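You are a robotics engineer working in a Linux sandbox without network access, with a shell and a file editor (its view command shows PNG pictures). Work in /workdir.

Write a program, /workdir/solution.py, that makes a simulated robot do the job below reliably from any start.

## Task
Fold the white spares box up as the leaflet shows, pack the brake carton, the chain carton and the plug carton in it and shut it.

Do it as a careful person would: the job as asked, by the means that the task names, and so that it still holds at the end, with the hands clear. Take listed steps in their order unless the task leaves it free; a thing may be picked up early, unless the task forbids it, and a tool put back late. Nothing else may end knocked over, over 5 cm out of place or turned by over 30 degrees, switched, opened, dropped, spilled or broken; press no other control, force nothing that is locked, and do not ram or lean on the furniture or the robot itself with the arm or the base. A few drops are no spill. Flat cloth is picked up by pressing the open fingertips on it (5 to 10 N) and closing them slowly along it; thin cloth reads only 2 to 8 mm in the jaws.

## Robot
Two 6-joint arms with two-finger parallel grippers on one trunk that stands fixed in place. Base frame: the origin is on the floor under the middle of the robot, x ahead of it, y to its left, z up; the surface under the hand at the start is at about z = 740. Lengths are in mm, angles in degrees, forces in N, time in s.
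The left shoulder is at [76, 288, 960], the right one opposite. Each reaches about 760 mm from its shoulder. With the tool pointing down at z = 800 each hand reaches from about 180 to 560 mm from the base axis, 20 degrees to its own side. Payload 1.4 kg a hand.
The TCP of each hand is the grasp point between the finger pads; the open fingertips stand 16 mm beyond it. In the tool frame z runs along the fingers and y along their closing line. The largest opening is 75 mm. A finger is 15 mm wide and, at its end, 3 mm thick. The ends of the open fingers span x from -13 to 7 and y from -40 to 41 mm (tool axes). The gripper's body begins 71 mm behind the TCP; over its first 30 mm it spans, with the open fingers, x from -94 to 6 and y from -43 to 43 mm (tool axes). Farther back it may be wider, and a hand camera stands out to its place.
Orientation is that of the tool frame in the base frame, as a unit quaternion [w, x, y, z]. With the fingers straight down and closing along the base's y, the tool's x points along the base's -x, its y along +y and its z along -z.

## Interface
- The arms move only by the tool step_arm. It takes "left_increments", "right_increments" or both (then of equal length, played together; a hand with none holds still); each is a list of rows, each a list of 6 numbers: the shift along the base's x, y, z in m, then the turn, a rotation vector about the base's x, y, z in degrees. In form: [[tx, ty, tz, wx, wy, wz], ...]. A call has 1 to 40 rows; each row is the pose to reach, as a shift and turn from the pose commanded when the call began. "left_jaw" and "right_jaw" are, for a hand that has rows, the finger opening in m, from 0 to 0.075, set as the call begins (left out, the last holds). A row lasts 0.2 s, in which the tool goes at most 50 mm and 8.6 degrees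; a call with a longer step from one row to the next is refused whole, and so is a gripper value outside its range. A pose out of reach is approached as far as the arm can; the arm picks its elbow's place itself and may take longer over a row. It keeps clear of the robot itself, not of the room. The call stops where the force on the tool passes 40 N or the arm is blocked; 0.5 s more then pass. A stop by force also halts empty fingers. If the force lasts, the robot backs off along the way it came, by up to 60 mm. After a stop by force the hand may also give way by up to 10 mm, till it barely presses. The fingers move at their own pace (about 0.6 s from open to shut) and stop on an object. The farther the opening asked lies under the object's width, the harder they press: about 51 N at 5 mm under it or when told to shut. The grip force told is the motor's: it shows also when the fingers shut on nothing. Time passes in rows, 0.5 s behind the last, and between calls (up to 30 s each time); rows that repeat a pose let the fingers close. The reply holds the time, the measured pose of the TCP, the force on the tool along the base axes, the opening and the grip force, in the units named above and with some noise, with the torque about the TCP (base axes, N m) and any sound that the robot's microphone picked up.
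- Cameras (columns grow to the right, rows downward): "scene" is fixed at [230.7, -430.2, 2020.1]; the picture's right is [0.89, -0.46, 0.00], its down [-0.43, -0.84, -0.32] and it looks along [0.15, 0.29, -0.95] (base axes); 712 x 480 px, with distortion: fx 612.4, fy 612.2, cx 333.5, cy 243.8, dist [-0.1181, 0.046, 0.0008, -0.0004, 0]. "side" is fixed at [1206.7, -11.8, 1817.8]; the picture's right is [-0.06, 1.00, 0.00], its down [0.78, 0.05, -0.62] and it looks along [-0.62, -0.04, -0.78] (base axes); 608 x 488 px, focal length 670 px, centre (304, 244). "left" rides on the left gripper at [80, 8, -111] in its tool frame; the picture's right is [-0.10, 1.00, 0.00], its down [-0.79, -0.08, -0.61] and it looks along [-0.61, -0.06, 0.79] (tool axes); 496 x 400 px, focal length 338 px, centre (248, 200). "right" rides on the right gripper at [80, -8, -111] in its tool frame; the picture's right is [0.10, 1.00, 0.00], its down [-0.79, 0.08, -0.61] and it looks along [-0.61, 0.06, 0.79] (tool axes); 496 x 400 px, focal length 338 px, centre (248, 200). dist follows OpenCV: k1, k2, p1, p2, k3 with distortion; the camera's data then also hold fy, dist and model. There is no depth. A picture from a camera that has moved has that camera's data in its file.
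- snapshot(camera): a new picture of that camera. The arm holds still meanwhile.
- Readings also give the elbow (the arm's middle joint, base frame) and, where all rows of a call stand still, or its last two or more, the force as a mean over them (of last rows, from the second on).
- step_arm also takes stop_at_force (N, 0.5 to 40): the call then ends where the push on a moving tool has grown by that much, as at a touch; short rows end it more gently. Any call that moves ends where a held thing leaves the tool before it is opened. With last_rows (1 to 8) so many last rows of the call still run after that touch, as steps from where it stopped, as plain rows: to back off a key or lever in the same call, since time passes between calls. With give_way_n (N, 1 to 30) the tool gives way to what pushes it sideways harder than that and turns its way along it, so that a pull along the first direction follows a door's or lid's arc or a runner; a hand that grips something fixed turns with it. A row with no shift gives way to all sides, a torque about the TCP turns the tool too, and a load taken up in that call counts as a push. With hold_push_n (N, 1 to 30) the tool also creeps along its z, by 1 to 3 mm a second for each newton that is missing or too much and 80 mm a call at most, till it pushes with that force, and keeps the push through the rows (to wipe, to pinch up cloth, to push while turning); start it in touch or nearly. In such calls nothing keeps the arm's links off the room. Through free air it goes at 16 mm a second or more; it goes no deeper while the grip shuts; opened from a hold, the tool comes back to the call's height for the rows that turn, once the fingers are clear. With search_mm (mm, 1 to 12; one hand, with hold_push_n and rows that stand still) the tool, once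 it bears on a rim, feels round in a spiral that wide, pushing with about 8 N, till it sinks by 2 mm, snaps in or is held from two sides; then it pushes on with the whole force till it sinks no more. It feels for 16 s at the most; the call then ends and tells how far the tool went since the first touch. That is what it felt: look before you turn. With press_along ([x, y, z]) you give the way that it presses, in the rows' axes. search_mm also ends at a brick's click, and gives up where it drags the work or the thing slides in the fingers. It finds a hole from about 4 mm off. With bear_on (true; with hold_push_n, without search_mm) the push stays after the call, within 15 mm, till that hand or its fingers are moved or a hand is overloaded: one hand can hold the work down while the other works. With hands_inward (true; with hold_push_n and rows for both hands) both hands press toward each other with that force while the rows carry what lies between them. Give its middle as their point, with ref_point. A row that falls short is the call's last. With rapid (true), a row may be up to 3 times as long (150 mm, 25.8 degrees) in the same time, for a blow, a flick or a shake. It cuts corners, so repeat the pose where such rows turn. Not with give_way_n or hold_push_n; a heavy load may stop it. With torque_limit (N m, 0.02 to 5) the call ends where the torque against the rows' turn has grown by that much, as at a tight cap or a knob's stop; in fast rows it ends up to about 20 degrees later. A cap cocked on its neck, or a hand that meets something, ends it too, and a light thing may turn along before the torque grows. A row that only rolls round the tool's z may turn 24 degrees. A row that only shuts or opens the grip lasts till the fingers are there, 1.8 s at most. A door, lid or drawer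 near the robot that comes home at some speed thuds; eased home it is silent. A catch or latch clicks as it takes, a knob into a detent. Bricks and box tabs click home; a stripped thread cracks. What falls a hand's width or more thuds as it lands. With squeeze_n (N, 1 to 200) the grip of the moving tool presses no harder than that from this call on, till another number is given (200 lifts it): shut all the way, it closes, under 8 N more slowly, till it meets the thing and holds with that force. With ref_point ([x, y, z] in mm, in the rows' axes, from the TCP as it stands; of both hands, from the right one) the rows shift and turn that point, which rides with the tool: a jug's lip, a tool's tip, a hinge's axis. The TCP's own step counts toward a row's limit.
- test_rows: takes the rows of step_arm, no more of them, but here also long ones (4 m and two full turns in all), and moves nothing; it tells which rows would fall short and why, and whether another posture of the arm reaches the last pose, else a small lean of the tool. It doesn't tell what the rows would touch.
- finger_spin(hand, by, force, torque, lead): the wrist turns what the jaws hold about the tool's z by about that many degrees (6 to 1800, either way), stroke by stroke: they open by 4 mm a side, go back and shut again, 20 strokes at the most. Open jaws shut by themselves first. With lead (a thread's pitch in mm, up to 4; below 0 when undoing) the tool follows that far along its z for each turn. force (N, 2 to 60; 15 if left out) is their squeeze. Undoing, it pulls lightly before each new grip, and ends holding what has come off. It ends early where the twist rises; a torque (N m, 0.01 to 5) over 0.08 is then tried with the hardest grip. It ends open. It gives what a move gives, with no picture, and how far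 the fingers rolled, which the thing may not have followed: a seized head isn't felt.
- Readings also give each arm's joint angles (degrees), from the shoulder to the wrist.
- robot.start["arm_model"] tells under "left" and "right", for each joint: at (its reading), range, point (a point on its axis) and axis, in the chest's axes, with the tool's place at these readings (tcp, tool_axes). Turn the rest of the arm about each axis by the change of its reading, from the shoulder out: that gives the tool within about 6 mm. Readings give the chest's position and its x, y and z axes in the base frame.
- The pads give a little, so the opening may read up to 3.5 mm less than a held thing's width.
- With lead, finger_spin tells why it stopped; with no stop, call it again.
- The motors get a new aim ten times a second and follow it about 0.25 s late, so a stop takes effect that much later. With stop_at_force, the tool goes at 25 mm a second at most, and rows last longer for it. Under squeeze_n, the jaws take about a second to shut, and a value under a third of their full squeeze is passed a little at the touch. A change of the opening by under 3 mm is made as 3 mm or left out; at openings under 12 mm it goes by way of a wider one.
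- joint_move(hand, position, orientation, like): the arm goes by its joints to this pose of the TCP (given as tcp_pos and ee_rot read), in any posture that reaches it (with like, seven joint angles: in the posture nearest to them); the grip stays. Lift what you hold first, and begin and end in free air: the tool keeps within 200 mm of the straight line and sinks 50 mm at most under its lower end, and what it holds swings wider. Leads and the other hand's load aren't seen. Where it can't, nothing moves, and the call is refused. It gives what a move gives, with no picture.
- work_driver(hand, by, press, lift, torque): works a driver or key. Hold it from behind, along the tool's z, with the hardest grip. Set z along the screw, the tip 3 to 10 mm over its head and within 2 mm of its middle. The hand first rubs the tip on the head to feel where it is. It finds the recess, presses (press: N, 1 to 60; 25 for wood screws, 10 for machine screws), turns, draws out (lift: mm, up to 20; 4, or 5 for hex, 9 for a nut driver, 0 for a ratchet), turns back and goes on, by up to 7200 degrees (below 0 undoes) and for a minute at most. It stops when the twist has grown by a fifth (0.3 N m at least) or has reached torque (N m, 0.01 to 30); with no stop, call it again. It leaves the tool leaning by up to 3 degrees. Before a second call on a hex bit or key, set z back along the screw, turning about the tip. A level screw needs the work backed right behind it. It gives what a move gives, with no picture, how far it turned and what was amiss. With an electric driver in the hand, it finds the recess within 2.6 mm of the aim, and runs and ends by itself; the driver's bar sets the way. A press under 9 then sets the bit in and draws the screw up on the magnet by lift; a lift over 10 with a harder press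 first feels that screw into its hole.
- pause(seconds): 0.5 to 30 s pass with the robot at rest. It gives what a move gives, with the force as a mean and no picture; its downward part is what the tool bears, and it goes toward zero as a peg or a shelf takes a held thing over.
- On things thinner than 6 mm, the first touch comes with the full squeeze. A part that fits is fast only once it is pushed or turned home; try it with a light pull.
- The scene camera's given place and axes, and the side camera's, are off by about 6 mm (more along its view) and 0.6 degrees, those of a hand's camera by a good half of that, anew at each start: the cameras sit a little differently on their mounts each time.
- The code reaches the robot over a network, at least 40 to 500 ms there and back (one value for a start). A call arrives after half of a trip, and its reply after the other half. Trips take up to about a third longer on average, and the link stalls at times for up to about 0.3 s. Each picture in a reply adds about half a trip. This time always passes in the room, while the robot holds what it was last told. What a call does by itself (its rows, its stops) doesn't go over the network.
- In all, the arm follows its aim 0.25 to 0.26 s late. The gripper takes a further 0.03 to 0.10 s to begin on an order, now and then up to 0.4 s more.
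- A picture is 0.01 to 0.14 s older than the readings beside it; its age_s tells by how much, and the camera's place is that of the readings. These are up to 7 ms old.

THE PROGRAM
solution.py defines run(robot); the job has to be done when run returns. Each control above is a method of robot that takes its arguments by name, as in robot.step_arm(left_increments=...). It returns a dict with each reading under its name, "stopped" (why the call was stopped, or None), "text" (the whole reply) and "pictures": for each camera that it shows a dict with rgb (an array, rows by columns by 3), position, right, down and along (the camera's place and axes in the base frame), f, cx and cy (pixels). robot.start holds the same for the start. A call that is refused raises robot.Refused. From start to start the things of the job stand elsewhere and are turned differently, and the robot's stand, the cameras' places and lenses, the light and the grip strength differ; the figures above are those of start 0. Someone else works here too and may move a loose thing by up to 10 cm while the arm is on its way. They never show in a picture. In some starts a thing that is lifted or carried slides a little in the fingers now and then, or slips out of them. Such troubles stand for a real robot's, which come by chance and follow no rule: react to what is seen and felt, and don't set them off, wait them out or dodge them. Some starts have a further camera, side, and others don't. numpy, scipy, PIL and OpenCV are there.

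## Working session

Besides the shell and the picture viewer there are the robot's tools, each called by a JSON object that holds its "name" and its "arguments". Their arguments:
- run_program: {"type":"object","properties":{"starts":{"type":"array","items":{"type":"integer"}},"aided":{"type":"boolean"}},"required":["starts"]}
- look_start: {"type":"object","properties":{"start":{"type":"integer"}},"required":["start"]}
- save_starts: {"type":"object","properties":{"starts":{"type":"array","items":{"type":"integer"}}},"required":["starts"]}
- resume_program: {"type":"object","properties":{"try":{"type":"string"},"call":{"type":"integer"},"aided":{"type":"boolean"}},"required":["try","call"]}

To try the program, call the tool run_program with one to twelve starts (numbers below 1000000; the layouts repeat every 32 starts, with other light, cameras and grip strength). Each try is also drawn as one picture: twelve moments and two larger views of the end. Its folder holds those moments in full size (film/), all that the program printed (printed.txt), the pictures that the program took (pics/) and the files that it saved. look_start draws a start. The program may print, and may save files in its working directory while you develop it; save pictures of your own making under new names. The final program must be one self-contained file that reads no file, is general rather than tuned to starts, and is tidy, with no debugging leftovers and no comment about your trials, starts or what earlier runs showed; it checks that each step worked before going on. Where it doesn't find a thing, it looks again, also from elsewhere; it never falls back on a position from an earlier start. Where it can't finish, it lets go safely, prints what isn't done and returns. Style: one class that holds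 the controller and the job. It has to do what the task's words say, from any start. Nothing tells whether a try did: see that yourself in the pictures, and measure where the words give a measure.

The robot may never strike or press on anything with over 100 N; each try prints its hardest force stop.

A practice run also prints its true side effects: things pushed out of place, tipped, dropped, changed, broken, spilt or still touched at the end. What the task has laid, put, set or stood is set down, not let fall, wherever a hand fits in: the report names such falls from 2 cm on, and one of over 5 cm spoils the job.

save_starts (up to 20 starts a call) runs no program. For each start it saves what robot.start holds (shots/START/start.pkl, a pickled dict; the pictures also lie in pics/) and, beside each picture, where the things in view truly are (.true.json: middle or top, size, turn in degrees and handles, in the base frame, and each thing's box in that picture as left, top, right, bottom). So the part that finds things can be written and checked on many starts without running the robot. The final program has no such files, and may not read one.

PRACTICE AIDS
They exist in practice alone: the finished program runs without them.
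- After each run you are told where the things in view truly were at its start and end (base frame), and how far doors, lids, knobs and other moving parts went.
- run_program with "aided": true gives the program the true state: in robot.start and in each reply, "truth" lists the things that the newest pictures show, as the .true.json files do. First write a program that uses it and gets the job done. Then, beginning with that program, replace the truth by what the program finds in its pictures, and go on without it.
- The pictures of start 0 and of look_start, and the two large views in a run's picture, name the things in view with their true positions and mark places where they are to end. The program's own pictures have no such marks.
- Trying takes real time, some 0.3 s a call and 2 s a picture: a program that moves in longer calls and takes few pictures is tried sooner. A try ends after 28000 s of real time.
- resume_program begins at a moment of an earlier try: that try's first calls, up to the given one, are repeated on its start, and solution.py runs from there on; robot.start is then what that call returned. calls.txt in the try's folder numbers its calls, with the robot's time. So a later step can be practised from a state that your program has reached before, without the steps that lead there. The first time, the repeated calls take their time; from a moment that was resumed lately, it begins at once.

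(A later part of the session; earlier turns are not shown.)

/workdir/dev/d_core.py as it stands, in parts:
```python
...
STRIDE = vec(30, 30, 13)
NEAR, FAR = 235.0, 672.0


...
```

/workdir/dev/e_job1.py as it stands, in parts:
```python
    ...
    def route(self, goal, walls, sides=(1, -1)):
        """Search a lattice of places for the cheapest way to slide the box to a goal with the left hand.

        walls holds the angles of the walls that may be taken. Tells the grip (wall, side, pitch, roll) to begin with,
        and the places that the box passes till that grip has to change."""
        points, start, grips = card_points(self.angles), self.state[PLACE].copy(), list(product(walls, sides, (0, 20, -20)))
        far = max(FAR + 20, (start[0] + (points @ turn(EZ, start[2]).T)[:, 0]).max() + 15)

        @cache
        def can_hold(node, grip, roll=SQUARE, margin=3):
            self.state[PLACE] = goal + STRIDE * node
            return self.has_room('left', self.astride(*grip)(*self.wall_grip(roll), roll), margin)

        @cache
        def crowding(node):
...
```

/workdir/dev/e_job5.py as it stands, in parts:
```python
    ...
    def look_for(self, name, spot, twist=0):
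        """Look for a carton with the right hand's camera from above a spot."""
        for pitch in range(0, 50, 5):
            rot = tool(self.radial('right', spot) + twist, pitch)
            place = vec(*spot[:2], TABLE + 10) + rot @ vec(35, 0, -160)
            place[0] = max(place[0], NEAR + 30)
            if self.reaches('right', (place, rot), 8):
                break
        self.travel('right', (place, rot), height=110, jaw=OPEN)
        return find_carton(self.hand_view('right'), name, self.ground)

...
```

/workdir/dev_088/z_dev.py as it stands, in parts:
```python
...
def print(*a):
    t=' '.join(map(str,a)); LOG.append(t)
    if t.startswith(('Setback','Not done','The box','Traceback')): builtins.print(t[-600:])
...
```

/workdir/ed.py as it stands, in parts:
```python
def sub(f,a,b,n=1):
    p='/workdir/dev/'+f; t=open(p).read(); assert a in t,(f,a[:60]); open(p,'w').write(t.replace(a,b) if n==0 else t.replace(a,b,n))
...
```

```bash
cd /workdir; python3 - <<'EOF'
from ed import *
sub('d_core.py',"NEAR, FAR = 235.0, 672.0\n","NEAR, FAR = 265.0, 692.0\n")
sub('e_job1.py',"max(FAR + 20,","max(FAR,")
sub('e_job5.py',"NEAR + 30","NEAR")
EOF
python3 final.py /tmp/after.py; diff <(python3 -c "import ast;print(ast.unparse(ast.parse(open('/tmp/before.py').read())))") <(python3 -c "import ast;print(ast.unparse(ast.parse(open('/tmp/after.py').read())))") | grep -v '^> *"""' | grep '^[<>]' | cut -c1-230; ./mk.sh x4.py; cat off.py
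```

```text
unused: [] | lines 1816 | longest 132
<     (score, place), = best_places((PLAN[..., 0] > 150) * np.where(cartons, 6, grey - 0.5 * brown - 0.3 * white), 0.5 * (brown - grey), lambda yaw: [CORNERS * BOARD @ turn(EZ, yaw).T], range(0, 180, 3), 1, PLAN[..., 0] < 640)
>     inside = (PLAN[..., 0] > 150) * np.where(cartons, 6, grey - 0.5 * brown - 0.3 * white)
>     (score, place), = best_places(inside, 0.5 * (brown - grey), lambda yaw: [CORNERS * BOARD @ turn(EZ, yaw).T], range(0, 180, 3), 1, PLAN[..., 0] < 640)
> ERROR_DRIFT = vec(0, 0, 0, 0.1, 0.1, 0.1, 0, 0, 0, 0, 0, 0.3, 0.3, 0.3)
< SIDES = ('left side', 'right side')
> OPEN = 75.0
> DOWN = [0, 0, -1]
> SIDES = ('left side', 'right side')
> WALL = 48.0
> TABS = 2
> SQUARE = 4.0
< TABS = 2
< WALL = 48.0
< SQUARE = 4.0
< NEAR, FAR = (235.0, 672.0)
< OPEN = 75.0
< DOWN = [0, 0, -1]
> NEAR, FAR = (265.0, 692.0)
<             rows += [(place + share * (next_place - place), matrix(share * swing) @ rot) for share in np.arange(1, count + 1) / count]
>             shares = np.arange(1, count + 1) / count
>             rows += [(place + share * (next_place - place), matrix(share * swing) @ rot) for share in shares]
<         self.covariance[ERRORS[hand], ERRORS[hand]] += np.diag(np.r_[np.zeros(3), np.full(3, 0.1), np.zeros(5), np.full(3, 0.3)] ** 2)
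>         self.covariance[ERRORS[hand], ERRORS[hand]] += np.diag(ERROR_DRIFT ** 2)
<         """The best way for the left hand to stand across a crease: its merit, how far the hand can roll (0: out of reach), its poses."""
<         return min((on_board.max(1) + 20 * (points[:, 2] > 18)).min(), far - points[:, 0].max(), points[:, 0].min() - 125, 640 - points[:, 1].max())
>         off_board = (on_board.max(1) + 20 * (points[:, 2] > 18)).min()
>         return min(off_board, far - points[:, 0].max(), points[:, 0].min() - 125, 640 - points[:, 1].max())
<         points = card_points(self.angles)
<         return next((vec(x, y + extra, yaw) for extra in range(0, 160, 5) if self.clearance(points, (x, y + extra, yaw), 2000) > 18), vec(x, y + 160, yaw))
>         points, places = (card_points(self.angles), [vec(x, y + extra, yaw) for extra in range(0, 161, 5)])
>         return next((place for place in places if self.clearance(points, place, 2000) > 18), places[-1])
<         far = max(FAR + 20, (start[0] + (points @ turn(EZ, start[2]).T)[:, 0]).max() + 15)
>         far = max(FAR, (start[0] + (points @ turn(EZ, start[2]).T)[:, 0]).max() + 15)
<                 heapq.heappush(queue, (total + 30 * np.linalg.norm(place), total, place, other, first, way + (place,) * (not later), later))
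>                 passed = way if later else way + (place,)
>                 heapq.heappush(queue, (total + 30 * np.linalg.norm(place), total, place, other, first, passed, later))
<         way = [(pivot + swing @ (place + 2 * EZ - pivot), swing @ rot) for swing in (turn(axis, angle) for angle in range(0, most + 1, 4))]
>         swings = [turn(axis, angle) for angle in range(0, most + 1, 4)]
>         way = [(pivot + swing @ (place + 2 * EZ - pivot), swing @ rot) for swing in swings]
<             return (self.front_pose(*tip - 3 * (top < 60) * unit(span), bearing(span), np.linalg.norm(span) / 2), np.linalg.norm(span))
>             jaw = np.linalg.norm(span)
>             return (self.front_pose(*tip - 3 * (top < 60) * unit(span), bearing(span), jaw / 2), jaw)
<             place[0] = max(place[0], NEAR + 30)
>             place[0] = max(place[0], NEAR)
<         spots = [self.board.centre + share * along for share in (0, 1, -1)] + [self.world((x, y, 0)) for x, y in ((0, -130), (0, 0))]
>         spots = [self.board.centre + share * along for share in (0, 1, -1)] + [self.world((0, y, 0)) for y in (-130, 0)]
<         away, depth = min(((carton.yaw + 90 * k, carton.size[k % 2]) for k in range(4)), key=lambda side: abs(wrap(side[0] - radial)))
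>         sides = [(carton.yaw + 90 * k, carton.size[k % 2]) for k in range(4)]
>         away, depth = min(sides, key=lambda side: abs(wrap(side[0] - radial)))
<         steps = [(lid, reach, 0, 0) for lid, reach in ((8, 105), (16, 75), (25, 55))]
<         steps += [(26, 55, 8, 18), (28, 55, 25, 26), (34, 55, 45, 26), (47, 55, 60, 26), (58, 60, 60, 26), (63, 66, 60, 26), (67, 69, 60, 26)]
>         steps = [(8, 105, 0, 0), (16, 75, 0, 0), (25, 55, 0, 0), (26, 55, 8, 18), (28, 55, 25, 26), (34, 55, 45, 26), (47, 55, 60, 26), (58, 60, 60, 26), (63, 66, 60, 26), (67, 69, 60, 26)]
<         loose = {name: min(max(2 * doubt, 6), 15) for name, doubt in self.doubts.items() if doubt or any((name in g for g in guesses))}
>         loose = {name: min(max(2 * doubt, 6), 15) for name, doubt in self.doubts.items() if doubt or any((name in guess for guess in guesses))}
<         print('Not done: ' + ', '.join((words for _, words in steps[done:])) if done < len(steps) else 'The box is folded, packed and shut.')
>         undone = ', '.join((words for _, words in steps[done:]))
>         print(f'Not done: {undone}.' if undone else 'The box is folded, packed and shut.')
import pickle,sys,glob,numpy as np
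sys.path.insert(0,'/workdir'); import solution as S
from solution import *
def load(run,call):
    d=sorted(glob.glob('/workdir/runs/'+run+'*'))[-1]
    s=S.Dev.__new__(S.Dev); s.__dict__.update(pickle.loads(pickle.load(open(d+'/states.pkl','rb'))[call])); s.hist={}
    s.allowed=lambda hand,poses: min(p[0][0] for p in poses)>(235 if hand=='left' else 200)
    return s
def show(s,hand,pose):
    p,r=pose; b=s.blank(); rad=s.radial(hand,p)
    return f"{hand[0]} tip{((p+16*r[:,2]-b.origin)@b.rot).round()} lean {np.degrees(np.arccos(min(1,-r[2,2]))):.0f} to {wrap(bearing(r[:,2])-rad):.0f} twist {wrap(bearing(-r[:,0])-rad):.0f}"
exec(open('/workdir/dev/solver.py').read())
def balls(s,hand,poses): return np.vstack([arm_balls(s.arms[hand],p,inverse(s.arms[hand],p)[0]) for p in poses])
```

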